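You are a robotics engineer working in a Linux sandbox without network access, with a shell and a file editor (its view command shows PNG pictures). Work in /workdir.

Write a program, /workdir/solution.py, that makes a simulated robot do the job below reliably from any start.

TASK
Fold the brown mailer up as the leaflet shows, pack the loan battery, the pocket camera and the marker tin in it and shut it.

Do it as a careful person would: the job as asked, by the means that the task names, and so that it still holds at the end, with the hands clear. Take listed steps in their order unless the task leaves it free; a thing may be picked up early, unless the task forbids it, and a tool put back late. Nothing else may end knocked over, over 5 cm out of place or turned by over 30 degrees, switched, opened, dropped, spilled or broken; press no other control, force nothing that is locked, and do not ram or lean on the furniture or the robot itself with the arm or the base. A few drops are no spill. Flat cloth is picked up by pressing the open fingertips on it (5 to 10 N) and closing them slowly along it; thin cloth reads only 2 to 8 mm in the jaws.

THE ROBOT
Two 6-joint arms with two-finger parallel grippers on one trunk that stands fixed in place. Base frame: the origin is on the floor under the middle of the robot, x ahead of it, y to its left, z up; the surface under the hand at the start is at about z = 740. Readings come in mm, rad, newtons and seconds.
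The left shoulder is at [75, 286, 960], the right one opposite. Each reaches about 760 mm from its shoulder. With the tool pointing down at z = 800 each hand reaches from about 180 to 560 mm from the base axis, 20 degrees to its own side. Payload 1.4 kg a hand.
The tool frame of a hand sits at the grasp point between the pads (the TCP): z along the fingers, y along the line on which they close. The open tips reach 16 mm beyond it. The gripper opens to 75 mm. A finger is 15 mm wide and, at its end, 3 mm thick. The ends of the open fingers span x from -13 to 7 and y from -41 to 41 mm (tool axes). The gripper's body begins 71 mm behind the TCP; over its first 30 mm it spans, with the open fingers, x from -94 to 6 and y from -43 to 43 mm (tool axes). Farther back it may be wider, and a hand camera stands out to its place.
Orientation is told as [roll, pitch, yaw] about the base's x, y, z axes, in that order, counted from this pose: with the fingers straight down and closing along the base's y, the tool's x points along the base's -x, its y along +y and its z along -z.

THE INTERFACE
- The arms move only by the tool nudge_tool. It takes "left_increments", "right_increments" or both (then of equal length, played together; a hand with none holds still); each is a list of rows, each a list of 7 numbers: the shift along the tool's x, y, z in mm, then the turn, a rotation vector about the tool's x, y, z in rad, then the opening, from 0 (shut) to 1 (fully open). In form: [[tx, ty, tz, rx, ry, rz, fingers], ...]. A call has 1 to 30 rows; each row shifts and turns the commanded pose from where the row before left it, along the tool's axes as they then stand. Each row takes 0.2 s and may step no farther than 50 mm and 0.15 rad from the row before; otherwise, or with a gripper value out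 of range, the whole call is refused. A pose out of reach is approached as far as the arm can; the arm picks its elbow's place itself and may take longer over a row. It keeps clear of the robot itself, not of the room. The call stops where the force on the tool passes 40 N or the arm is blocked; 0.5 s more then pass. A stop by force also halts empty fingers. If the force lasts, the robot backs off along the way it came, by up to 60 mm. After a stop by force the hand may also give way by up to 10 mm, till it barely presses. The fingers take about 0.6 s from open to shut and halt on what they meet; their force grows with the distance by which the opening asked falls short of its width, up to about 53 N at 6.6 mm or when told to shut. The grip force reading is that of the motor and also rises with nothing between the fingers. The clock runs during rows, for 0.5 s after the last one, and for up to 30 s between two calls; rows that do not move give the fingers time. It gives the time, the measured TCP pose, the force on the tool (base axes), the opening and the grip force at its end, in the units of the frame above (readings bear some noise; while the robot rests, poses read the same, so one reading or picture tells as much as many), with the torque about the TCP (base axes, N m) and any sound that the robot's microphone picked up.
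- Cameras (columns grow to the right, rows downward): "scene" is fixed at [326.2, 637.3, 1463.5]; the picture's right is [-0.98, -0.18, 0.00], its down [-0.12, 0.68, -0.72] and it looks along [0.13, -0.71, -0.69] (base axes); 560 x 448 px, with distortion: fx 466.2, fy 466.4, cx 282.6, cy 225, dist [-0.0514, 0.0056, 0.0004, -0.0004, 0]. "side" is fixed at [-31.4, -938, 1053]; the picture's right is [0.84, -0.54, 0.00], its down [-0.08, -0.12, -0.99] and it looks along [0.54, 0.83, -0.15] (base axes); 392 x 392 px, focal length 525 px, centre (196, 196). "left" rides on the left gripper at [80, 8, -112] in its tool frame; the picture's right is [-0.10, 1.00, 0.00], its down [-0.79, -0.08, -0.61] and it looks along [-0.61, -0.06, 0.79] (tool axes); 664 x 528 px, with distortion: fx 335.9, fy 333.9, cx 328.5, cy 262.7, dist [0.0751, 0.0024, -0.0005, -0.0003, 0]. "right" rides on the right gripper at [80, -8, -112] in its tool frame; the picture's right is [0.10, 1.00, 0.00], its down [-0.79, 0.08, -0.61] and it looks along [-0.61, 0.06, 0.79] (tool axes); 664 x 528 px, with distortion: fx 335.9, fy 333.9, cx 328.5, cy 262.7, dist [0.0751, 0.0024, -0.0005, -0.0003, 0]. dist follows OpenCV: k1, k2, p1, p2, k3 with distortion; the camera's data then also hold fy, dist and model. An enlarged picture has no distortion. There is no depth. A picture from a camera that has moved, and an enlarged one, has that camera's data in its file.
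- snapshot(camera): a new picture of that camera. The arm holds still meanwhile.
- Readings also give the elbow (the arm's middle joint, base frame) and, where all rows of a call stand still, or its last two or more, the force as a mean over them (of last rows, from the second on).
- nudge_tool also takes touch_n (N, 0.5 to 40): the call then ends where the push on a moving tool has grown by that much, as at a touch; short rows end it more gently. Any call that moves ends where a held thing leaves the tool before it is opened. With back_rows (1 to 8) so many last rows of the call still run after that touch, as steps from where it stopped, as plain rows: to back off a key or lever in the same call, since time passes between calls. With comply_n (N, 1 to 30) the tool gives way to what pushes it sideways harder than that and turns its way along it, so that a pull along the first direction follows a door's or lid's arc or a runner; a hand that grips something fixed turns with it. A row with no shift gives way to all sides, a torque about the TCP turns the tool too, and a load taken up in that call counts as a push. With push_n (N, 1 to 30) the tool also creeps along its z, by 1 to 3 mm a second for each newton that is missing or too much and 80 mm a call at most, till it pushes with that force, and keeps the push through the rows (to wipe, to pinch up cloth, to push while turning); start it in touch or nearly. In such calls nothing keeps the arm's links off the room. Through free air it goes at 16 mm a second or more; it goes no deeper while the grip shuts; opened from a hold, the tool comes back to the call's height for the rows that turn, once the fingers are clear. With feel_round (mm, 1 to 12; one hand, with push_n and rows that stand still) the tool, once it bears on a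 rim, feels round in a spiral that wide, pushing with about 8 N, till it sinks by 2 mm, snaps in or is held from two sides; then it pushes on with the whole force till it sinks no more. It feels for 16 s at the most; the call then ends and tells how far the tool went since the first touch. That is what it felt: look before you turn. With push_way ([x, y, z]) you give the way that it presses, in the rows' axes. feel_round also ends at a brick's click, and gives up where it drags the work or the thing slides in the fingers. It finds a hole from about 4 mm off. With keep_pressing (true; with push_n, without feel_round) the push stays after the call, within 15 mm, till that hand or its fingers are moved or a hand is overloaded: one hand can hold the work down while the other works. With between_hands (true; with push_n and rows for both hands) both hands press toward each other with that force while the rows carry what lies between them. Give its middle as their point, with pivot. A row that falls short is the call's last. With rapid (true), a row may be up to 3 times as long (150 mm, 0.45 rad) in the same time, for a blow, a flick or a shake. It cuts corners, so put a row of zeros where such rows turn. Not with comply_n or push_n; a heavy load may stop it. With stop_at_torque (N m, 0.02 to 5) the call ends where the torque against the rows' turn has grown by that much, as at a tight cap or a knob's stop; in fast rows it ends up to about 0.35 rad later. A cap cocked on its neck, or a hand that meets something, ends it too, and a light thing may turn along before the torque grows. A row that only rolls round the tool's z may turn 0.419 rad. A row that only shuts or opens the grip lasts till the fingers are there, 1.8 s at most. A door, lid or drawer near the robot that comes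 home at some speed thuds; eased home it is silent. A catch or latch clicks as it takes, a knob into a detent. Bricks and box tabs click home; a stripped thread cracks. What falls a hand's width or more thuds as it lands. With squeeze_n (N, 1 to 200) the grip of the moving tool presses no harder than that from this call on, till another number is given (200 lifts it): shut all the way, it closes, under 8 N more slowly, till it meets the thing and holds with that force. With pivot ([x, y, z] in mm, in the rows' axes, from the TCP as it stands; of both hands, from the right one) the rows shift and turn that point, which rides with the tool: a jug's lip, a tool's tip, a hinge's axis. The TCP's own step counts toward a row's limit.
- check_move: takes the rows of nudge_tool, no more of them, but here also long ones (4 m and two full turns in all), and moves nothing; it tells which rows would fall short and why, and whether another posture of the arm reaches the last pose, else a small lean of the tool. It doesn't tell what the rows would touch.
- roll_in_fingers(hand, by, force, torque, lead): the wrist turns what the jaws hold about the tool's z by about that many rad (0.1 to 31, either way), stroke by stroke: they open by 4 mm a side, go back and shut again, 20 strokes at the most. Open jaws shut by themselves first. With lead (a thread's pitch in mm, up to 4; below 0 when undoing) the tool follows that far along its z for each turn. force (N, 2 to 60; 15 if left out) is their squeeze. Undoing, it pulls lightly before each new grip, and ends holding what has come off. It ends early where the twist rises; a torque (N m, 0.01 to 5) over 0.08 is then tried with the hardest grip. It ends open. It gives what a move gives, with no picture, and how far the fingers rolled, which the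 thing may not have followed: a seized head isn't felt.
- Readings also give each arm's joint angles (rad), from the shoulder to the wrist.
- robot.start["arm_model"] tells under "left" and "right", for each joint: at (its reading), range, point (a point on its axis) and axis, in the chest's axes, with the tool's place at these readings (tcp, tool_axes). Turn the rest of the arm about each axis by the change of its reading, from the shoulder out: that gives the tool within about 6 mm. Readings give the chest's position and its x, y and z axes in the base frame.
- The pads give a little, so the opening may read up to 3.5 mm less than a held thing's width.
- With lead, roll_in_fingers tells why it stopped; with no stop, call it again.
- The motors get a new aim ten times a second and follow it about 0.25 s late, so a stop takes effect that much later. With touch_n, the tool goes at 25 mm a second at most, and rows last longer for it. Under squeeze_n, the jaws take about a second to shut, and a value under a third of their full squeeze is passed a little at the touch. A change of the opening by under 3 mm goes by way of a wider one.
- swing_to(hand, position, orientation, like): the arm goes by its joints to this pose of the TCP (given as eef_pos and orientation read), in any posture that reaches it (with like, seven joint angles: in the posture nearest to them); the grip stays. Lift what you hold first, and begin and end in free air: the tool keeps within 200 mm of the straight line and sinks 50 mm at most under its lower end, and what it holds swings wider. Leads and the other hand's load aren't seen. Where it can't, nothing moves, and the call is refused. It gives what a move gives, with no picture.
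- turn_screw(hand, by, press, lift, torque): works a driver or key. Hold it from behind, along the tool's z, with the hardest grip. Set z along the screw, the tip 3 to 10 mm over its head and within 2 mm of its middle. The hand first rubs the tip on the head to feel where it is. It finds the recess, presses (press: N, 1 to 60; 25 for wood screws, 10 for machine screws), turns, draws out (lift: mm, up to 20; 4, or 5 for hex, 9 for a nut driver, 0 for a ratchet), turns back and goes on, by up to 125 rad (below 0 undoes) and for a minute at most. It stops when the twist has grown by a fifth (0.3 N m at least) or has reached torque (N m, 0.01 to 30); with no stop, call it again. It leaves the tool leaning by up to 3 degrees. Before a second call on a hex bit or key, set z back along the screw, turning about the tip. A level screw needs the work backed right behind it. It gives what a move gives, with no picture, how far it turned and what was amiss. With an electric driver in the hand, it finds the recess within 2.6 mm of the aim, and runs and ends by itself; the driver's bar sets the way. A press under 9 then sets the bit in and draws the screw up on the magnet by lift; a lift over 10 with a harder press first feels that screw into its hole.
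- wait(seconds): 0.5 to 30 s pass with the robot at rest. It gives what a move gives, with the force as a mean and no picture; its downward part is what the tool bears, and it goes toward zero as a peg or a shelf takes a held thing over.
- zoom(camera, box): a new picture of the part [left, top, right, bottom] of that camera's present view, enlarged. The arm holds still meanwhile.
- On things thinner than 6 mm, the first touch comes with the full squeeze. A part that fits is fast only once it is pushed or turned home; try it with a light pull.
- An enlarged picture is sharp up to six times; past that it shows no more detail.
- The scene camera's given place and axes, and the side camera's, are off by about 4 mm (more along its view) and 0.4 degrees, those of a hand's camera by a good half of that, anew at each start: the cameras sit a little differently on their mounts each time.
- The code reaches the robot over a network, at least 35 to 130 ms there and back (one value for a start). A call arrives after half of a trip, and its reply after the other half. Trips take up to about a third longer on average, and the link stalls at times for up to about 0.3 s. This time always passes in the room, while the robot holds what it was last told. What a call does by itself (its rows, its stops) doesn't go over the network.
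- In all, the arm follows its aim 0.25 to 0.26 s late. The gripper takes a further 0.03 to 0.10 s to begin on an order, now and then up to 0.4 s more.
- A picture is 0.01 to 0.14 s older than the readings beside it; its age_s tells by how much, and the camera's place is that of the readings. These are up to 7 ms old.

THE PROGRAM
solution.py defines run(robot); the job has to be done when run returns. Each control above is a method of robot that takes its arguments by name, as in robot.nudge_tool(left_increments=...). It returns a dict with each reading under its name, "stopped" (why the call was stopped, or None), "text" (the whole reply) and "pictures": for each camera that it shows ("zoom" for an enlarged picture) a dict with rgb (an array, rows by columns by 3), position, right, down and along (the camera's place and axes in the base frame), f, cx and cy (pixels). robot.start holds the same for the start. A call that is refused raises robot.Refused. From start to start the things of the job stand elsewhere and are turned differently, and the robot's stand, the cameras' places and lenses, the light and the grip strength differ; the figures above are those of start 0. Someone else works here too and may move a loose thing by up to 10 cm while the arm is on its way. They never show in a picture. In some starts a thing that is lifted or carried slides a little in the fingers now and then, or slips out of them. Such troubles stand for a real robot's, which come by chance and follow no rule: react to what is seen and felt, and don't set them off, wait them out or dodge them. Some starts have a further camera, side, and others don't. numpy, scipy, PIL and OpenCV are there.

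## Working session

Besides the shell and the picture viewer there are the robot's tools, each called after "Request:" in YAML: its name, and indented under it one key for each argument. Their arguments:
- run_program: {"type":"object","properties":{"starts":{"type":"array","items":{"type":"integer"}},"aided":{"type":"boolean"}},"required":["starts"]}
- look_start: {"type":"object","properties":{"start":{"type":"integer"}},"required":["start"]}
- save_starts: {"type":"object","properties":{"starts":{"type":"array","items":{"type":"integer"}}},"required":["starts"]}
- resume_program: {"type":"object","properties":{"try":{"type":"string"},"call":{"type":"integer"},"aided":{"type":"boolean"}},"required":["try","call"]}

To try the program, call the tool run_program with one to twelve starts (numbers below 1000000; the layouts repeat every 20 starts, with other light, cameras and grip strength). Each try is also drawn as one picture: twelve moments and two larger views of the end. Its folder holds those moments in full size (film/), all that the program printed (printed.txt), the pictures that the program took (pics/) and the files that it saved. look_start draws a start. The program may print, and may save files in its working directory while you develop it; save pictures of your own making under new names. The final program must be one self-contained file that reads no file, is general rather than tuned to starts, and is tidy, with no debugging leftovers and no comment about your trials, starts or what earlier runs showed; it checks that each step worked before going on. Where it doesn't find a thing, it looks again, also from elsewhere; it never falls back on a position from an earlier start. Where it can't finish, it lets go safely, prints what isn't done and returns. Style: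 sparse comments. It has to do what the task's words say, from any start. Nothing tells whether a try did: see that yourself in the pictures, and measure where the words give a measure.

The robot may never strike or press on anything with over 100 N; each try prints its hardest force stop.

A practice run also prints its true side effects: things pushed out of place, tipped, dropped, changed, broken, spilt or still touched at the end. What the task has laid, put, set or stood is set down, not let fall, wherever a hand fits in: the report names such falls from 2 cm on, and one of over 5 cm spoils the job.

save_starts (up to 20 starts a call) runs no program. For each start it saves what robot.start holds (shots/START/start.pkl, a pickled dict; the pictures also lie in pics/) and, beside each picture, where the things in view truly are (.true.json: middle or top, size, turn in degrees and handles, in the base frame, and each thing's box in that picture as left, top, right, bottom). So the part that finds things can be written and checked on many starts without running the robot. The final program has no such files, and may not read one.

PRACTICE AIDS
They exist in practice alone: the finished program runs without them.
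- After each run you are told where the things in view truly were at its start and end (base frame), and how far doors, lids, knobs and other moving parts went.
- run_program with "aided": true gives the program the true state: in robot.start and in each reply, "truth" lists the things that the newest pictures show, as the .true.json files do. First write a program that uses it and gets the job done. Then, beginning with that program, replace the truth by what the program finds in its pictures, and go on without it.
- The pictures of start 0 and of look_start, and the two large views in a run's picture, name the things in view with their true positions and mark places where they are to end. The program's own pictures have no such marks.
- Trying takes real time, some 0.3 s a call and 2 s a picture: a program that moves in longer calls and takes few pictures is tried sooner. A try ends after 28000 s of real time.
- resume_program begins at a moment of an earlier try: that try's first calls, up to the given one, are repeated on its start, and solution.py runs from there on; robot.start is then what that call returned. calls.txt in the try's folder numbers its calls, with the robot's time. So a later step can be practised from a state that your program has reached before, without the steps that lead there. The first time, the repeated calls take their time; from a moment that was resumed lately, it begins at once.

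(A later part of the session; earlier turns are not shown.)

View /workdir/pics/m.png

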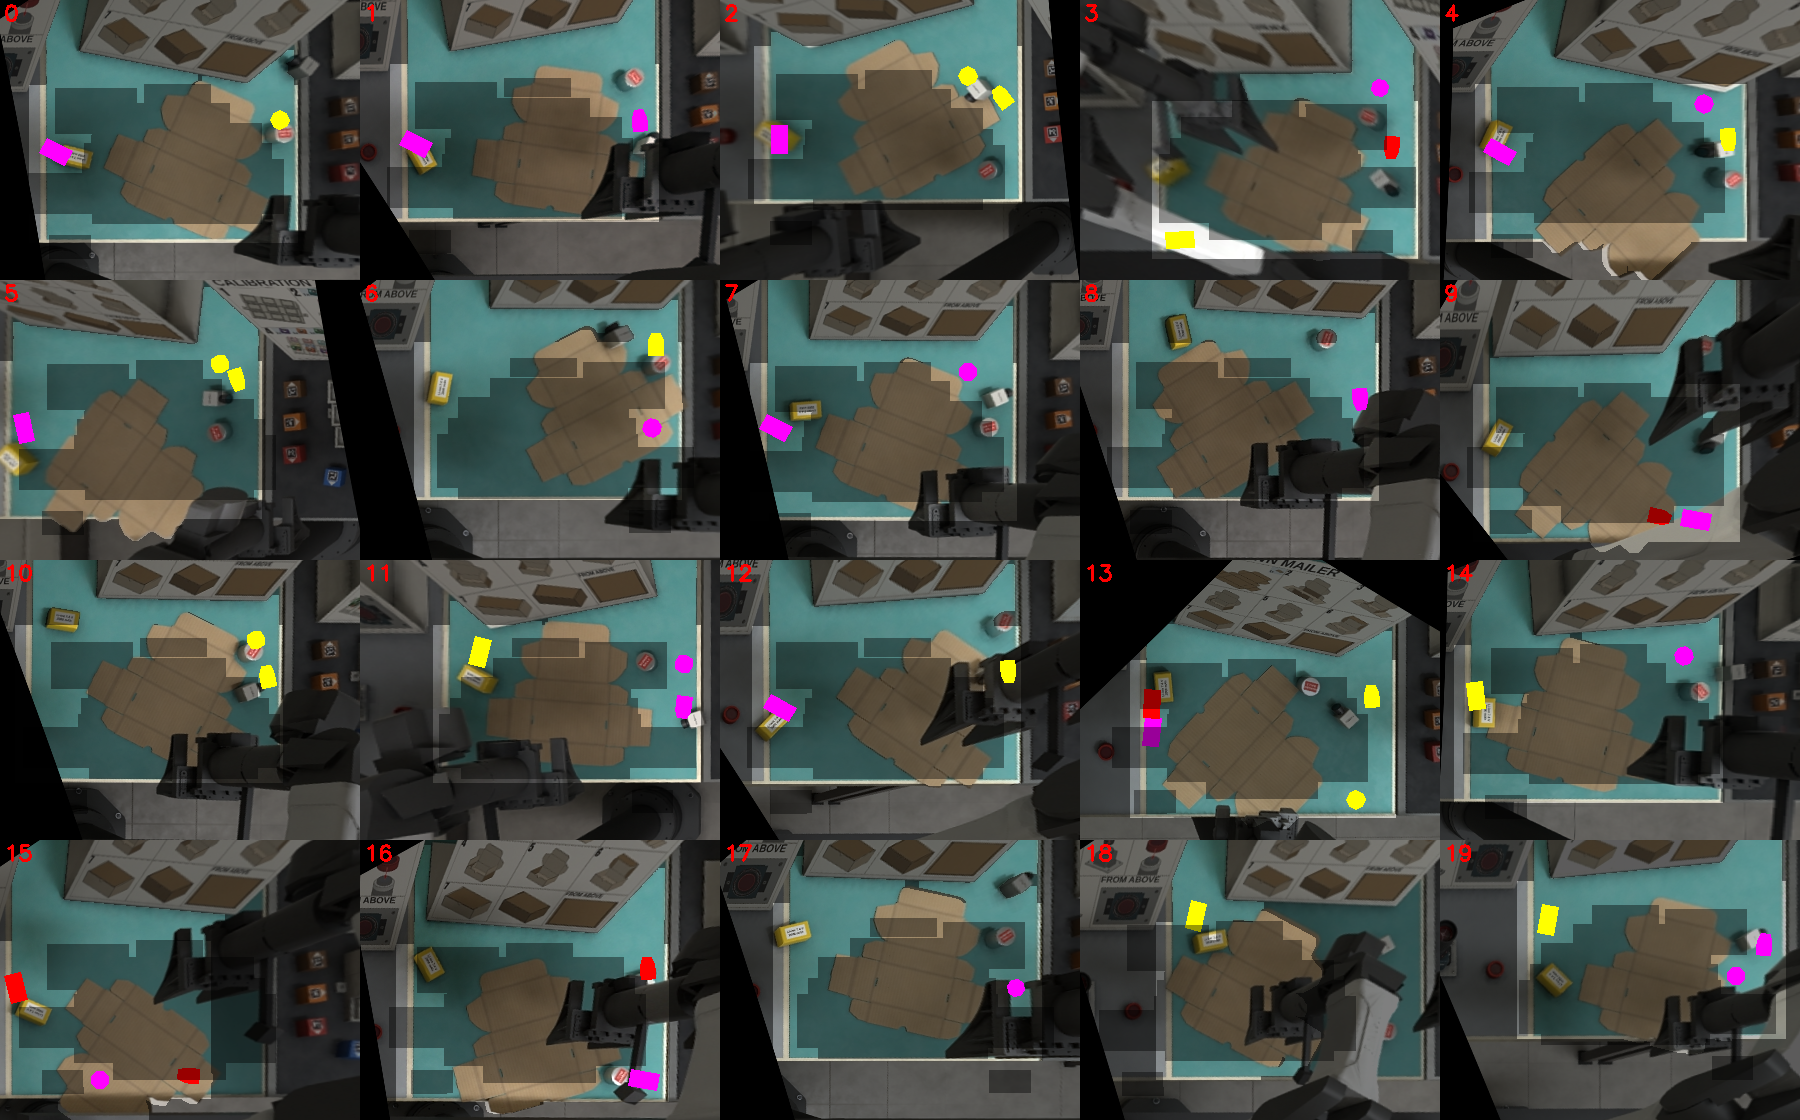

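```bash
cd /workdir/dev; ls -la; wc -l [a-k]_*.py devtools.py build.py; cat build.py
```

```text
total 1324
drwxr-xr-x 4 agent agent   4096 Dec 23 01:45 .
drwxr-xr-x 7 agent agent   4096 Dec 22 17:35 ..
drwxr-xr-x 2 agent agent   4096 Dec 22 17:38 __pycache__
-rw-r--r-- 1 agent agent   4563 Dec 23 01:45 a_kin.py
-rw-r--r-- 1 agent agent   1565 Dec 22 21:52 att.py
-rw-r--r-- 1 agent agent   3524 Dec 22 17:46 b_model.py
-rw-r--r-- 1 agent agent    391 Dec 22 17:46 build.py
-rw-r--r-- 1 agent agent   3993 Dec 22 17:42 c1.py
-rw-r--r-- 1 agent agent   1813 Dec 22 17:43 c2.py
-rw-r--r-- 1 agent agent    381 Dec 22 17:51 c2b.py
-rw-r--r-- 1 agent agent    726 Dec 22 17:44 c3.py
-rw-r--r-- 1 agent agent   2731 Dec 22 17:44 c4.py
-rw-r--r-- 1 agent agent   1569 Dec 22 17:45 c5.py
-rw-r--r-- 1 agent agent   7774 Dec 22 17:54 c_vision.py
-rw-r--r-- 1 agent agent  10952 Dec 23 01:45 d_rig.py
-rw-r--r-- 1 agent agent   6398 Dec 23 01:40 devtools.py
-rw-r--r-- 1 agent agent   2311 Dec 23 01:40 dry.py
-rw-r--r-- 1 agent agent   1401 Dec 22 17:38 e1.py
-rw-r--r-- 1 agent agent   3427 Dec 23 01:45 e_setup.py
-rw-r--r-- 1 agent agent   7710 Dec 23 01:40 f_track.py
-rw-r--r-- 1 agent agent 297629 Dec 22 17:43 fit_004_start1.pkl
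-rw-r--r-- 1 agent agent 214724 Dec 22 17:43 fit_004_start16.pkl
-rw-r--r-- 1 agent agent   9729 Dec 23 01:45 g_bench.py
-rw-r--r-- 1 agent agent   5263 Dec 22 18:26 geo.py
-rw-r--r-- 1 agent agent  16794 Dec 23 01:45 h_items.py
-rw-r--r-- 1 agent agent  14491 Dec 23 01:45 i_fold.py
-rw-r--r-- 1 agent agent   5172 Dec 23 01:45 j_shut.py
-rw-r--r-- 1 agent agent   4424 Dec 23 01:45 k_job.py
-rw-r--r-- 1 agent agent   1292 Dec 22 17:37 kin0.py
-rw-r--r-- 1 agent agent  88560 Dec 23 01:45 lib.py
-rw-r--r-- 1 agent agent 416128 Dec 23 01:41 low.npy
-rw-r--r-- 1 agent agent   1589 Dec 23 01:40 mont.py
-rw-r--r-- 1 agent agent    618 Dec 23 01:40 off.py
drwxr-xr-x 2 agent agent   4096 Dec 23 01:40 old
-rw-r--r-- 1 agent agent   2271 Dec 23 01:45 q.py
-rw-r--r-- 1 agent agent   2654 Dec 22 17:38 rig0.py
-rw-r--r-- 1 agent agent    513 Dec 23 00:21 s1.py
-rw-r--r-- 1 agent agent    711 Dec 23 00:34 s2.py
-rw-r--r-- 1 agent agent    593 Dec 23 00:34 s3.py
-rw-r--r-- 1 agent agent   1136 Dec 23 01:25 s4.py
-rw-r--r-- 1 agent agent  45715 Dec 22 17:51 sets.pkl
-rw-r--r-- 1 agent agent    644 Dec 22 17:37 t1.py
-rw-r--r-- 1 agent agent    712 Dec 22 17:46 t2.py
-rw-r--r-- 1 agent agent    607 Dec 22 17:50 t3.py
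-rw-r--r-- 1 agent agent    890 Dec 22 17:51 t4.py
-rw-r--r-- 1 agent agent   1544 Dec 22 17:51 t5.py
-rw-r--r-- 1 agent agent   2018 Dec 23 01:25 t6.py
-rw-r--r-- 1 agent agent   1584 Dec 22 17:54 x1.py
-rw-r--r-- 1 agent agent   1866 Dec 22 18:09 x2.py
-rw-r--r-- 1 agent agent   4146 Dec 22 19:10 x3.py
-rw-r--r-- 1 agent agent   2620 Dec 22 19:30 x4.py
-rw-r--r-- 1 agent agent    937 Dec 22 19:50 x5.py
-rw-r--r-- 1 agent agent   1246 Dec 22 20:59 x6.py
-rw-r--r-- 1 agent agent   1457 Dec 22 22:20 x7.py
-rw-r--r-- 1 agent agent    392 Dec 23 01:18 x8.py
  151 a_kin.py
   77 b_model.py
  167 c_vision.py
  239 d_rig.py
   79 e_setup.py
  127 f_track.py
  210 g_bench.py
  334 h_items.py
  319 i_fold.py
   96 j_shut.py
  112 k_job.py
  104 devtools.py
    7 build.py
 2022 total
import sys,glob
parts=sorted(glob.glob('/workdir/dev/[a-k]_*.py'))
src=''.join(open(p).read() for p in parts)
open('/workdir/dev/lib.py','w').write(src)
if len(sys.argv)>1:
    if sys.argv[1]=='final': open('/workdir/solution.py','w').write(src)
    else: open('/workdir/solution.py','w').write(src+'\n'+open('/workdir/dev/devtools.py').read()+'\n'+open('/workdir/dev/'+sys.argv[1]).read())
```

```bash
cd /workdir/dev; cat a_kin.py b_model.py
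```

```text
import numpy as np
import cv2
from scipy.optimize import least_squares
from scipy.spatial.distance import cdist
from scipy.spatial.transform import Rotation

HANDS = ('left', 'right')
SIDE = {'left': 1, 'right': -1}
TABLE = 740.0
UP = np.array([0.0, 0.0, 1.0])
DOWN_AXES = np.diag([-1.0, 1.0, -1.0])
JOINT_ZERO = np.array([0, 0, 1, 1, 1, 0]) * np.pi / 2
STIFFNESS = np.array([80.0, 80, 80, 10, 10, 10])
JOINT_LOW = np.array([-2.583, -1.535, 0.035, -1.535, 0.035, -2.059])
JOINT_HIGH = np.array([3.019, 2.059, 3.054, 1.535, 3.106, 2.059])


# ---------------------------------------------------------------- geometry

def vec(*a):
    return np.array(a, float)


def unit(v):
    v = np.asarray(v, float)
    return v / np.linalg.norm(v)


def rot(v):
    return cv2.Rodrigues(np.asarray(v, float).reshape(3))[0]


def rotvec(R):
    return Rotation.from_matrix(R).as_rotvec()


def pose(R=None, p=None):
    T = np.eye(4)
    if R is not None:
        T[:3, :3] = R
    if p is not None:
        T[:3, 3] = p
    return T


def inv(T):
    return pose(T[:3, :3].T, -T[:3, :3].T @ T[:3, 3])


def apply(T, p):
    return np.asarray(p, float) @ T[:3, :3].T + T[:3, 3]


def about(point, turn):
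    R = rot(turn)
    return pose(R, point - R @ np.asarray(point, float))


def nudged(x):
    return pose(rot(x[3:6]), x[:3])


def difference(T):
    return np.r_[T[:3, 3], cv2.Rodrigues(T[:3, :3])[0].ravel()]


def shifted(T, d):
    return pose(T[:3, :3], T[:3, 3] + d)


def planar(x, y, yaw, z=TABLE):
    return pose(rot([0, 0, yaw]), [x, y, z])


def yaw_of(T):
    return float(np.arctan2(T[1, 0], T[0, 0]))


def wrap(a):
    return (a + np.pi) % (2 * np.pi) - np.pi


def blend(A, B, t):
    return pose(A[:3, :3] @ rot(t * rotvec(A[:3, :3].T @ B[:3, :3])), A[:3, 3] + t * (B[:3, 3] - A[:3, 3]))


def gap(A, B):
    return np.linalg.norm(A[:3, 3] - B[:3, 3]), np.linalg.norm(rotvec(A[:3, :3].T @ B[:3, :3]))


# ---------------------------------------------------------------- arm kinematics

def joint_axes(hand):
    s = SIDE[hand]
    return np.array([[0, 0, -s], [0, 1, 0], [0, 1, 0], [0, 1, 0], [s, 0, 0], [0, 0, s]], float)


def chain(hand, q, base=np.zeros(6), longer=(0, 0)):
    """Frames of the six joints and of the tool."""
    offsets = ([0, 0, 0], [20, 0, 0], [0, 0, 264 + longer[0]], [245 + longer[1], 0, 60], [0, 0, -74], [0, 0, 0])
    T, frames = shifted(nudged(base), [60, 300 * SIDE[hand], 960]), []
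    for offset, turn in zip(offsets, joint_axes(hand) * (q - JOINT_ZERO)[:, None]):
        T = T @ pose(rot(turn), offset)
        frames.append(T)
    return frames + [T @ pose(DOWN_AXES, [-44, 0, -166.3])]


def forward(hand, q):
    return chain(hand, q)[-1]


def jacobian(hand, q, point):
    """How a point of the tool moves with each joint, in mm a radian."""
    frames = chain(hand, q)
    at = apply(frames[-1], point)
    return np.column_stack([np.cross(F[:3, :3] @ axis, at - F[:3, 3]) for F, axis in zip(frames, joint_axes(hand))])


def weight_torques(q):
    """Rough torques of the arm's own weight, in N m."""
    forearm, wrist = q[1] + q[2] - np.pi / 2, q[1] + q[2] + q[3] - np.pi
    hand = -1.3 * np.sin(wrist) + 0.1 * np.cos(wrist)
    elbow = hand + 4.7 * np.cos(forearm) + 1.3 * np.sin(forearm)
    return vec(0, elbow + 7.8 * np.sin(q[1]), elbow, hand, -0.55 * np.cos(wrist) * (q[4] - np.pi / 2), 0)


def inverse(hand, T):
    """Joint angles for a tool pose, and their least distance from a limit (below 0: out of reach)."""
    s = SIDE[hand]
    w = apply(T, [-44, 0, -166.3]) - [60, 300 * s, 960]
    heading = np.arctan2(w[1], w[0])
    R = rot([0, 0, -heading]) @ T[:3, :3] @ DOWN_AXES
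    side = -np.arcsin(np.clip(R[1, 2], -1, 1))
    pitch = np.arctan2(R[0, 2], R[2, 2])
    roll = np.arctan2(R[1, 0], R[1, 1])
    r, h = np.hypot(w[0], w[1]) - 20 + 74 * np.sin(pitch), w[2] + 74 * np.cos(pitch)
    a, b, d = 264.0, np.hypot(245, 60), np.hypot(r, h)
    bend = np.arccos(np.clip((d * d - a * a - b * b) / (2 * a * b), -1, 1))
    q1 = np.arctan2(r, h) - np.arctan2(b * np.sin(bend), a + b * np.cos(bend))
    q2 = bend + np.arctan2(60, 245)
    q = vec(-s * heading, q1, q2, wrap(pitch - q1 - q2 + np.pi), np.pi / 2 + s * side, s * roll)
    return q, min((q - JOINT_LOW).min(), (JOINT_HIGH - q).min(), (a + b - 4 - d) / 100)


def joints_of(reply, hand):
    return np.delete(np.array(reply[hand + '_joint angles'], float), 2)


def reading_of(reply, hand):
    return pose(Rotation.from_euler('xyz', reply[hand + '_orientation']).as_matrix() @ DOWN_AXES,
                reply[hand + '_eef_pos'])


# ---------------------------------------------------------------- the mailer
# Mailer frame: origin on the table under the middle of the base, u along the front wall, v toward the lid.
# A panel on the +u side is named with '+', its mirror image with '-'.

CARD = 1.6


def symmetric(half):
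    return half + [(-u, v) for u, v in half[::-1]]


def make_panels():
    ear = [(93.4, 53.2), (136, 53.2), (140.5, 58), (140.5, 85), (116, 99.5), (93.4, 101)]
    middle = {
        'base': (None, (0, 0), (1, 0), symmetric([(95.7, -51), (95.7, 51)])),
        'front': ('base', (0, -51), (-1, 0), symmetric([(5, -93), (9, -96.5), (10.5, -102.7), (93.4, -102.7), (93.4, -51)])),
        'back': ('base', (0, 51), (1, 0), symmetric([(93.4, 51), (93.4, 102.8)])),
        'lid': ('back', (0, 102.8), (1, 0), symmetric([(87.4, 102.8), (87.4, 202.2)])),
        'tuck': ('lid', (0, 202.2), (1, 0), symmetric([(83.3, 202.2), (83.3, 231), (81, 239), (74, 246.5), (65, 248.9)]))}
    sides = {
        'front ear': ('front', 93.4, [(u, -v) for u, v in ear[::-1]]),
        'back ear': ('back', 93.4, ear),
        'outer': ('base', 95.7, [(95.7, -51.6), (147.7, -51.6), (147.7, 51.6), (95.7, 51.6)]),
        'top': ('outer', 147.7, [(147.7, -48.7), (152.6, -48.5), (152.6, 48.5), (147.7, 48.7)]),
        'inner': ('top', 152.6, [(152.6, -48.5), (203.3, -45.4), (203.3, 45.4), (152.6, 48.5)]),
        'wing': ('lid', 87.4, [(87.4, 104), (96, 106), (107, 113), (116, 123), (124, 134), (131.4, 147), (131.4, 182),
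                               (87.4, 197.6)])}
    panels = {name: (parent, vec(*at, CARD / 2), vec(*axis, 0), np.array(outline, float))
              for name, (parent, at, axis, outline) in middle.items()}
    for s, mark in ((1, '+'), (-1, '-')):
        for name, (parent, u, outline) in sides.items():
            panels[name + mark] = (parent + mark if parent in sides else parent, vec(s * u, 0, CARD / 2), vec(0, -s, 0),
                                   (np.array(outline, float) * [s, 1])[::s])
    return panels


PANELS = make_panels()


def panel_frames(angles):
    """Where each panel lies in the mailer frame, given the crease angles in degrees."""
    frames = {}
    for name, (parent, at, axis, _) in PANELS.items():
        frames[name] = np.eye(4) if parent is None else frames[parent] @ about(at, axis * np.radians(angles.get(name, 0)))
    return frames


def edge_samples(outline, step):
    points, normals = [], []
    for a, b in zip(outline, np.roll(outline, -1, 0)):
        length = np.linalg.norm(b - a)
        if length > 8:
            d = (b - a) / length
            n = max(1, int((length - 5) / step))
            for t in 2.5 + (np.arange(n) + 0.5) / n * (length - 5):
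                points.append([*(a + d * t), 0])
                normals.append([d[1], -d[0], 0])
    return np.array(points), np.array(normals)


def inside(outline, p):
    a, b = outline[:, None], np.roll(outline, -1, 0)[:, None]
    rise = b[..., 1] - a[..., 1]
    cross = a[..., 0] + (p[:, 1] - a[..., 1]) * (b[..., 0] - a[..., 0]) / np.where(rise == 0, 1e-9, rise)
    return (((a[..., 1] > p[:, 1]) != (b[..., 1] > p[:, 1])) & (p[:, 0] < cross)).sum(0) % 2 == 1


def blank_rim():
    parts = [edge_samples(panel[3], 5) for panel in PANELS.values()]
    points, normals = (np.vstack(x) for x in zip(*parts))
    free = ~np.any([inside(panel[3], points + k * normals) for panel in PANELS.values() for k in (1, 6)], 0)
    return points[free] + [0, 0, CARD], normals[free]


RIM, RIM_NORMALS = blank_rim()
```

```bash
cd /workdir/dev; cat c_vision.py d_rig.py
```

```text
# ---------------------------------------------------------------- pictures

MAT_COLOUR = vec(82, 135, 132)


class View:
    """A picture with its lens and the camera's pose in the base frame."""

    def __init__(self, picture, place=None, gains=1.0):
        self.rgb = picture['rgb'].astype(np.float32) * np.float32(gains) + 1
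        self.focal = vec(picture['f'], picture.get('fy', picture['f']))
        self.centre = vec(picture['cx'], picture['cy'])
        self.dist = np.array(picture.get('dist', np.zeros(5)), float)
        u, _, v = np.linalg.svd(np.column_stack([picture['right'], picture['down'], picture['along']]))
        self.given = pose(u @ v, picture['position'])
        self.place = self.given if place is None else place

    def pixels(self, X):
        depth = np.maximum(X[..., 2], 1.0)
        x, y = np.clip(X[..., 0] / depth, -1.6, 1.6), np.clip(X[..., 1] / depth, -1.6, 1.6)
        k1, k2, p1, p2 = self.dist[:4]
        r = x * x + y * y
        d = 1 + k1 * r + k2 * r * r
        return np.stack([x * d + 2 * p1 * x * y + p2 * (r + 2 * x * x),
                         y * d + p1 * (r + 2 * y * y) + 2 * p2 * x * y], -1) * self.focal + self.centre

    def project(self, P):
        return self.pixels(apply(inv(self.place), P))

    def colours(self, uv):
        uv = uv.astype(np.float32)
        return cv2.remap(self.rgb, uv[..., 0], uv[..., 1], cv2.INTER_LINEAR, borderValue=(1, 1, 1))

    def on_plane(self, uv, z):
        K = np.array([[self.focal[0], 0, self.centre[0]], [0, self.focal[1], self.centre[1]], [0, 0, 1]])
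        xy = cv2.undistortPoints(np.array(uv, float).reshape(-1, 1, 2), K, self.dist)[:, 0]
        rays = np.column_stack([xy, np.ones(len(xy))]) @ self.place[:3, :3].T
        return self.place[:3, 3] + rays * ((z - self.place[2, 3]) / rays[:, 2:])

    def profiles(self, T, points, along, outward, reach, step=0.5):
        """Colours across model edges; T takes model points to the camera's frame."""
        uv = self.pixels(apply(T, points))
        t = self.pixels(apply(T, points + 0.5 * along)) - uv
        t /= np.linalg.norm(t, axis=1)[:, None] + 1e-9
        n = np.column_stack([t[:, 1], -t[:, 0]])
        n *= np.where(((self.pixels(apply(T, points + 0.5 * outward)) - uv) * n).sum(1) < 0, -1, 1)[:, None]
        offsets = np.arange(-reach, reach + 0.01, step)
        line = uv[:, None] + n[:, None] * offsets[:, None]
        return uv, n, offsets, sum(self.colours(line + k * t[:, None]) for k in (-1, 0, 1)) / 3


def peaks(score, valid=True):
    """Sub-sample place and height of each row's highest valid score."""
    rows = np.arange(len(score))
    masked = (score * valid)[:, 1:-1]
    j = masked.argmax(1) + 1
    a, b, c = score[rows, j - 1], score[rows, j], score[rows, j + 1]
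    return j + np.clip(0.5 * (a - c) / np.minimum(a - 2 * b + c, -1e-3), -1, 1), masked.max(1)


GRID_STEP = 2.5
GRID = np.stack(np.meshgrid(np.arange(50, 950, GRID_STEP), np.arange(-600, 600, GRID_STEP), [TABLE], indexing='ij'), -1)[:, :, 0]


def from_above(view, height=0.0):
    return view.colours(view.project(GRID + [0, 0, height]))


def tints(rgb):
    return np.log(rgb[..., 0] / rgb[..., 1]), np.log(rgb[..., 2] / rgb[..., 1])


def colour_gains(view):
    """Gains that bring the mat to its known colour."""
    rgb = from_above(view)[(abs(GRID[..., 0] - 500) < 250) & (abs(GRID[..., 1]) < 330)]
    rgb = rgb[rgb[:, 1] > 55]
    red = tints(rgb)[0]
    mat = np.median(rgb[red < np.percentile(red, 6) + 0.12], 0)
    return MAT_COLOUR / mat


def is_mat(rgb):
    red, blue = tints(rgb)
    return (red < -0.28) & (abs(blue) < 0.2) & (rgb[..., 1] > 30)


def is_card(rgb):
    red, blue = tints(rgb)
    return (red > 0.03) & (red < 0.5) & (blue < -0.15) & (blue > -0.55) & (rgb[..., 1] > 35)


def blank_mask(T, shape, origin, step):
    mask = np.zeros(shape, np.uint8)
    for panel in PANELS.values():
        corners = apply(T, np.column_stack([panel[3], np.zeros(len(panel[3]))]))
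        cv2.fillPoly(mask, [np.int32((corners[:, 1::-1] - origin[::-1]) / step * 8)], 1, shift=3)
    return mask


def find_blank(views):
    """Rough pose of the flat blank, and the share of it that shows as card."""
    maps = [from_above(v) for v in views]
    card = np.any([is_card(m) for m in maps], 0)
    evidence = cv2.resize(np.float32(card) - np.any([is_mat(m) for m in maps], 0), None, fx=0.5, fy=0.5,
                          interpolation=cv2.INTER_AREA)
    evidence = cv2.copyMakeBorder(evidence, 56, 56, 56, 56, cv2.BORDER_CONSTANT, value=0)
    best = (-np.inf, None)
    for yaw in np.radians(np.arange(0, 360, 2)):
        mask = blank_mask(planar(0, 0, yaw), (113, 113), vec(-280, -280), 2 * GRID_STEP)
        template = 2 * np.float32(mask) - cv2.dilate(mask, np.ones((9, 9), np.uint8))
        _, score, _, (col, row) = cv2.minMaxLoc(cv2.matchTemplate(evidence, template, cv2.TM_CCORR))
        if score > best[0]:
            best = (score, planar(*(GRID[2 * row, 2 * col, :2] + GRID_STEP / 2), yaw))
    return best[1], card[blank_mask(best[1], card.shape, GRID[0, 0, :2], GRID_STEP) > 0].mean()


def match_rim(view, T, reach):
    uv, n, offsets, rgb = view.profiles(T, RIM, np.cross(RIM_NORMALS, UP), RIM_NORMALS, reach + 4)
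    red = rgb[..., 0]
    at, height = peaks(red[:, 6:-10] - red[:, 10:-6], is_card(rgb[:, :-16]) & is_mat(rgb[:, 16:]))
    good = height > 8
    return RIM[good], (uv + n * (offsets[8] + 0.5 * at)[:, None])[good], n[good]


def fit_blank(view, blank, first_reach=50):
    """The flat blank's pose in the camera's frame with its covariance, or None."""
    T = inv(view.place) @ blank
    for reach in [r for r in (50, 40, 25, 12, 6, 3, 3) if r <= first_reach]:
        points, seen, n = match_rim(view, T, reach)
        if len(points) < 30:
            return None

        def misses(x):
            return np.r_[((view.pixels(apply(nudged(x) @ T, points)) - seen) * n).sum(1), x[:3] * reach / 100, x[3:] * reach * 2]
        fit = least_squares(misses, np.zeros(6), loss='cauchy', f_scale=reach / 6, x_scale=[1, 1, 1, .005, .005, .005])
        T = nudged(fit.x) @ T
    if (abs(fit.fun[:-6]) < 0.7).sum() < max(30, 0.7 * len(points)):
        return None
    return T, np.linalg.inv(fit.jac.T @ fit.jac) * 0.5 ** 2


FINGER_EDGES = (((6, 3.8, 12), (6, 7.7, -10), 10, (0, 1, 0)), ((6, 9.9, -16), (6, 19.9, -40), 8, (0, 1, 0)),
                ((-10, 0.45, 12), (-26, 1.15, -4), 8, (0, -1, 0)), ((-34, 1.9, -12), (-54, 3.7, -32), 8, (0, -1, 0)),
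                ((6, 0.6, 15.6), (6, 1.4, 15.6), 3, (0, 0, 1)))


def fit_mount(views, mount):
    """The hand camera's pose in the tool frame, from the outline of the open fingers; None if they don't show."""
    rows = [(np.add(p, (0, 37.5, 0)) * [1, s, 1], unit(np.subtract(b, a)) * [1, s, 1], np.multiply(out, [1, s, 1]))
            for s in (1, -1) for a, b, count, out in FINGER_EDGES for p in np.linspace(a, b, count)]
    points, along, outward = (np.array(x) for x in zip(*rows))
    for reach in (22, 16, 12, 8, 5, 3, 2):
        found = []
        for view in views:
            uv, n, offsets, rgb = view.profiles(inv(mount), points, along, outward, reach + 1)
            bright = np.minimum(rgb.max(2), 150)
            at, height = peaks(bright[:, 4:] - bright[:, :-4])
            found.append([x[height > 20] for x in (points, uv + n * (offsets[2] + 0.5 * at)[:, None], n)])
        P, seen, n = (np.vstack(x) for x in zip(*found))
        if len(P) < 30:
            return None
        fit = least_squares(lambda t: np.r_[((views[0].pixels(apply(inv(mount), P - t)) - seen) * n).sum(1), t * 0.02],
                            np.zeros(3), loss='cauchy', f_scale=reach / 6)
        mount = shifted(mount, fit.x)
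    return mount if np.median(abs(fit.fun)) < 0.6 else None


# ---------------------------------------------------------------- the two arms

class Unfinished(Exception):
    """The job cannot be finished."""


class Mishap(Exception):
    """A step went wrong; it may be tried again."""


# An arm's errors: joint offsets, tool, base, link lengths, sag under its weight, play in the first joint.
ERROR_SPREAD = np.r_[[0.02, 0.02, 0.02, 0.05, 0.05, 0.05], [1.5] * 3, [0.004] * 3, [5, 5, 3, 0.008, 0.008, 1e-4], [1.5] * 2,
                     [0.001, 0.002, 0.004, 0.004], 0.001]
ERROR_USUAL = np.r_[np.zeros(6), -1, np.zeros(13), [0.0005, 0.002, 0.004, 0.001], -0.0015]
TIP = vec(0, 0, 15.6)
FREE = np.zeros(3)


class Arm:
    """One arm's command and its calibration. Poses are true poses in the base frame unless named otherwise."""
    contact = TIP
    lost = False

    def __init__(self, hand, start):
        self.hand = hand
        self.command = reading_of(start, hand)
        self.mount = inv(self.command) @ View(start['pictures'][hand]).given
        self.error = ERROR_USUAL.copy()
        self.slack = np.radians([0.15, 0.4, 0.38, 0.3, 0.28, 0.25])
        self.lead = np.zeros(6)
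        self.trim = np.zeros(6)
        self.aim = self.q = joints_of(start, hand)
        self.grip = 1.0
        self.push = np.zeros(3)

    def true(self, q, error=None, way=0.0):
        e = self.error if error is None else error
        sag = np.r_[e[24] * way, e[20:24] * (weight_torques(q) - [0, 9, 4, 0, 0, 0])[1:5], 0]
        return chain(self.hand, q + e[:6] + sag, e[12:18], e[18:20])[-1] @ nudged(e[6:12])

    def solve(self, T):
        """Joint readings for a pose, and their margin to the limits."""
        q = inverse(self.hand, T)[0] - self.error[:6]
        for _ in range(3):
            q, margin = inverse(self.hand, T @ inv(self.true(q)) @ forward(self.hand, q))
        return q, margin

    @property
    def way(self):
        return self.lead[0] / self.slack[0]

    @property
    def pose(self):
        return self.true(self.q, way=self.way)

    @property
    def target(self):
        return self.true(self.aim)

    def row(self, T, grip, push):
        """The nudge row to a pose. Each joint's aim leads by its friction, and by what the push at the tips needs."""
        q = self.solve(T)[0]
        self.lead = np.clip(self.lead + 2 * (q - self.aim), -self.slack, self.slack)
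        give = push @ jacobian(self.hand, q, self.contact) / 1000 / STIFFNESS
        command = forward(self.hand, np.clip(q + self.lead + self.trim + give, JOINT_LOW, JOINT_HIGH))
        step = inv(self.command) @ command
        shift, turn = step[:3, 3], rotvec(step[:3, :3])
        share = min(1.0, 49 / (np.linalg.norm(shift) + 1e-9), 0.148 / (np.linalg.norm(turn) + 1e-9))
        self.command = self.command @ pose(rot(share * turn), share * shift)
        self.aim, self.grip, self.push = q, grip, push
        return [float(x) for x in (*(share * shift), *(share * turn), np.clip(grip, 0, 1))]


class Rig:
    def __init__(self, robot):
        self.robot = robot
        self.reply = robot.start
        self.arms = {hand: Arm(hand, robot.start) for hand in HANDS}
        self.gains = {}
        self.sightings, self.places = [], []
        self.clicks = 0
        self.scene = View(robot.start['pictures']['scene']).given
        self.scene_error = np.eye(4)

    def __getitem__(self, hand):
        return self.arms[hand]

    def read(self, reply):
        self.reply = reply
        self.clicks += 'click' in str(reply.get('heard'))
        for hand, arm in self.arms.items():
            arm.q = (joints_of(reply, hand) + inverse(hand, reading_of(reply, hand))[0]) / 2

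    def play(self, paths, **options):
        """Runs lists of (pose, opening, push), one a row."""
        count = max(len(path) for path in paths.values())
        for first in range(0, count, 30):
            rows = {hand + '_increments': [self[hand].row(*path[min(i, len(path) - 1)])
                                           for i in range(first, min(count, first + 30))]
                    for hand, path in paths.items()}
            self.read(self.robot.nudge_tool(**rows, **options))
            for hand, arm in self.arms.items():
                arm.lost |= hand + ' hand out of reach' in self.reply['text']
            if self.reply['stopped']:
                for hand, arm in self.arms.items():
                    arm.command, arm.aim = reading_of(self.reply, hand), arm.q
                    arm.lead, arm.push, arm.lost = np.zeros(6), FREE, True
                raise Mishap(self.reply['stopped'])

    def wait(self, seconds):
        self.read(self.robot.wait(seconds=seconds))

    def settle(self, hand):
        """In free air: brings the arm to where it was sent, by its readings."""
        arm = self[hand]
        for _ in range(3):
            goal = arm.target
            distance, angle = gap(goal, arm.pose)
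            if arm.lost:
                arm.command = forward(hand, arm.q + arm.lead + arm.trim)
            elif distance > 1.5 or angle > 0.015:
                arm.trim = np.clip(arm.trim + arm.aim - arm.q, -0.04, 0.04)
            else:
                return
            note('settle', hand, arm.lost, round(distance, 1))
            arm.aim, arm.lost = arm.q, False
            self.move(hand, goal)

    def line(self, hand, *stops, step=25, turn=0.11):
        """Straight legs through the stops. A stop is a pose, an opening, a push, or a tuple of those."""
        arm = self[hand]
        now, path = [arm.grip, arm.push, arm.target], []
        for stop in stops:
            new = list(now)
            for part in stop if isinstance(stop, tuple) else (stop,):
                new[np.ndim(part)] = part
            distance, angle = gap(now[2], new[2])
            n = int(np.ceil(max(distance / step, angle / turn, abs(new[0] - now[0]) * 3, np.linalg.norm(new[1] - now[1]) / 4, 0.5)))
            path += [(blend(now[2], new[2], t), now[0] + (new[0] - now[0]) * t, now[1] + (new[1] - now[1]) * t)
                     for t in np.arange(1, n + 1) / n]
            now = new
        return path

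    def sweep(self, hand, goal, grip=None, start=None):
        """A path that is straight in the joint angles."""
        arm = self[hand]
        a, b = arm.aim if start is None else arm.solve(start)[0], arm.solve(goal)[0]
        fine = [arm.true(q) for q in np.linspace(a, b, 9)]
        steps = np.array([gap(A, B) for A, B in zip(fine, fine[1:])])
        n = int(np.ceil(8 * (steps / [38, 0.125]).max() + 0.01))
        return [(arm.true(q), arm.grip if grip is None else grip, FREE) for q in np.linspace(a, b, n + 1)[1:]]

    def move(self, hand, *stops, **pace):
        self.play({hand: self.line(hand, *stops, **pace)})

    def force(self, hand):
        return np.array(self.reply[hand + '_contact_force'], float)

    def width(self, hand):
        return self.reply[hand + '_grip_width']

    def grasp(self, hand, squeeze):
        """Shuts the fingers where they are; returns the width of what they hold."""
        self.play({hand: [(self[hand].target, 0.0, FREE)] * 6}, squeeze_n=squeeze)
        return self.width(hand)

    def look(self, camera, spot=None, radius=None):
        """A picture of a camera; of the scene camera also one that is enlarged round a spot."""
        if spot is None:
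            picture = self.robot.snapshot(camera=camera)['pictures'][camera]
        else:
            whole = View(self.robot.start['pictures'][camera], self.scene_error @ self.scene)
            size = vec(*whole.rgb.shape[1::-1]) - 1
            half = size * min(0.5, radius * whole.focal[0] / np.linalg.norm(spot - whole.place[:3, 3]) / size[1])
            middle = np.clip(whole.project(spot), half, size - half)
            picture = self.robot.zoom(camera=camera, box=np.r_[middle - half, middle + half].tolist())['pictures']['zoom']
        if camera not in self.gains:
            self.gains[camera] = colour_gains(View(picture))
        view = View(picture, None, self.gains[camera])
        view.place = self[camera].pose @ self[camera].mount if camera in HANDS else self.scene_error @ view.given
        return view

    def calibrate(self, blank):
        """Fits the arms' errors and the blank's places to all sightings; returns its newest place."""
        n, places = len(ERROR_SPREAD), self.places + [blank]
        noise = np.diag(np.r_[np.full(3, 0.4), np.full(3, 0.0015)] ** 2)

        def place(index, y):
            return places[index] @ planar(*(y * [8, 8, 0.016]), 0)

        def miss(sighting, y):
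            hand, q, way, index, seen, _ = sighting
            camera = self[hand].true(q, ERROR_USUAL + y[:n] * ERROR_SPREAD, way) @ self[hand].mount
            return difference(inv(camera) @ place(index, y[n:]) @ inv(seen))
        x = np.r_[np.concatenate([(self[hand].error - ERROR_USUAL) / ERROR_SPREAD for hand in HANDS]), np.zeros(3 * len(places))]
        for turn in range(5):
            normal, slope, sizes = np.eye(len(x)), x.copy(), []
            for sighting in self.sightings:
                own = np.r_[HANDS.index(sighting[0]) * n + np.arange(n), 2 * n + 3 * sighting[3] + np.arange(3)]
                r = miss(sighting, x[own])
                J = np.column_stack([miss(sighting, x[own] + d) - r for d in 0.01 * np.eye(n + 3)]) / 0.01
                weight = np.linalg.inv(sighting[5] + noise)
                sizes.append(np.sqrt(r @ weight @ r / 6))
                weight /= 1 + (sizes[-1] / 3) ** 2 if turn > 1 else 1
                normal[np.ix_(own, own)] += J.T @ weight @ J
                slope[own] += J.T @ weight @ r
            x -= np.linalg.solve(normal, slope)
        for hand, y in zip(HANDS, x[:2 * n].reshape(2, n)):
            self[hand].error = ERROR_USUAL + y * ERROR_SPREAD
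        note('misfit', len(sizes), np.sort(sizes))
        self.places = [place(i, y) for i, y in enumerate(x[2 * n:].reshape(-1, 3))]
        return self.places[-1]

    def learn_friction(self, hand, samples):
        """Takes the joints' friction and the command's offset from (lead, lag) pairs of free moves."""
        arm = self[hand]
        ways, lags = (np.array(x) for x in zip(*samples))
        for j in range(6):
            A = np.column_stack([ways[:, j], np.ones(len(ways))])
            more, offset = np.linalg.solve(A.T @ A + np.diag([1.5, 0.5]), A.T @ lags[:, j])
            arm.slack[j] = np.clip(arm.slack[j] + more, 0.001, 0.02)
            arm.trim[j] += offset


def tool_axes(z, x):
    z = unit(z)
    x = unit(np.asarray(x, float) - z * np.dot(x, z))
    return np.column_stack([x, np.cross(z, x), z])


def leaning(heading, lean, twist=0.0):
    """Tool axes, in degrees: the fingers lean toward a heading; untwisted, the camera trails that heading."""
    return rot([0, 0, np.radians(heading)]) @ rot([0, -np.radians(lean), 0]) @ rot([0, 0, np.radians(twist)]) @ DOWN_AXES


def parked(hand):
    return pose(leaning(0, 0), [290, 330 * SIDE[hand], 960])
```

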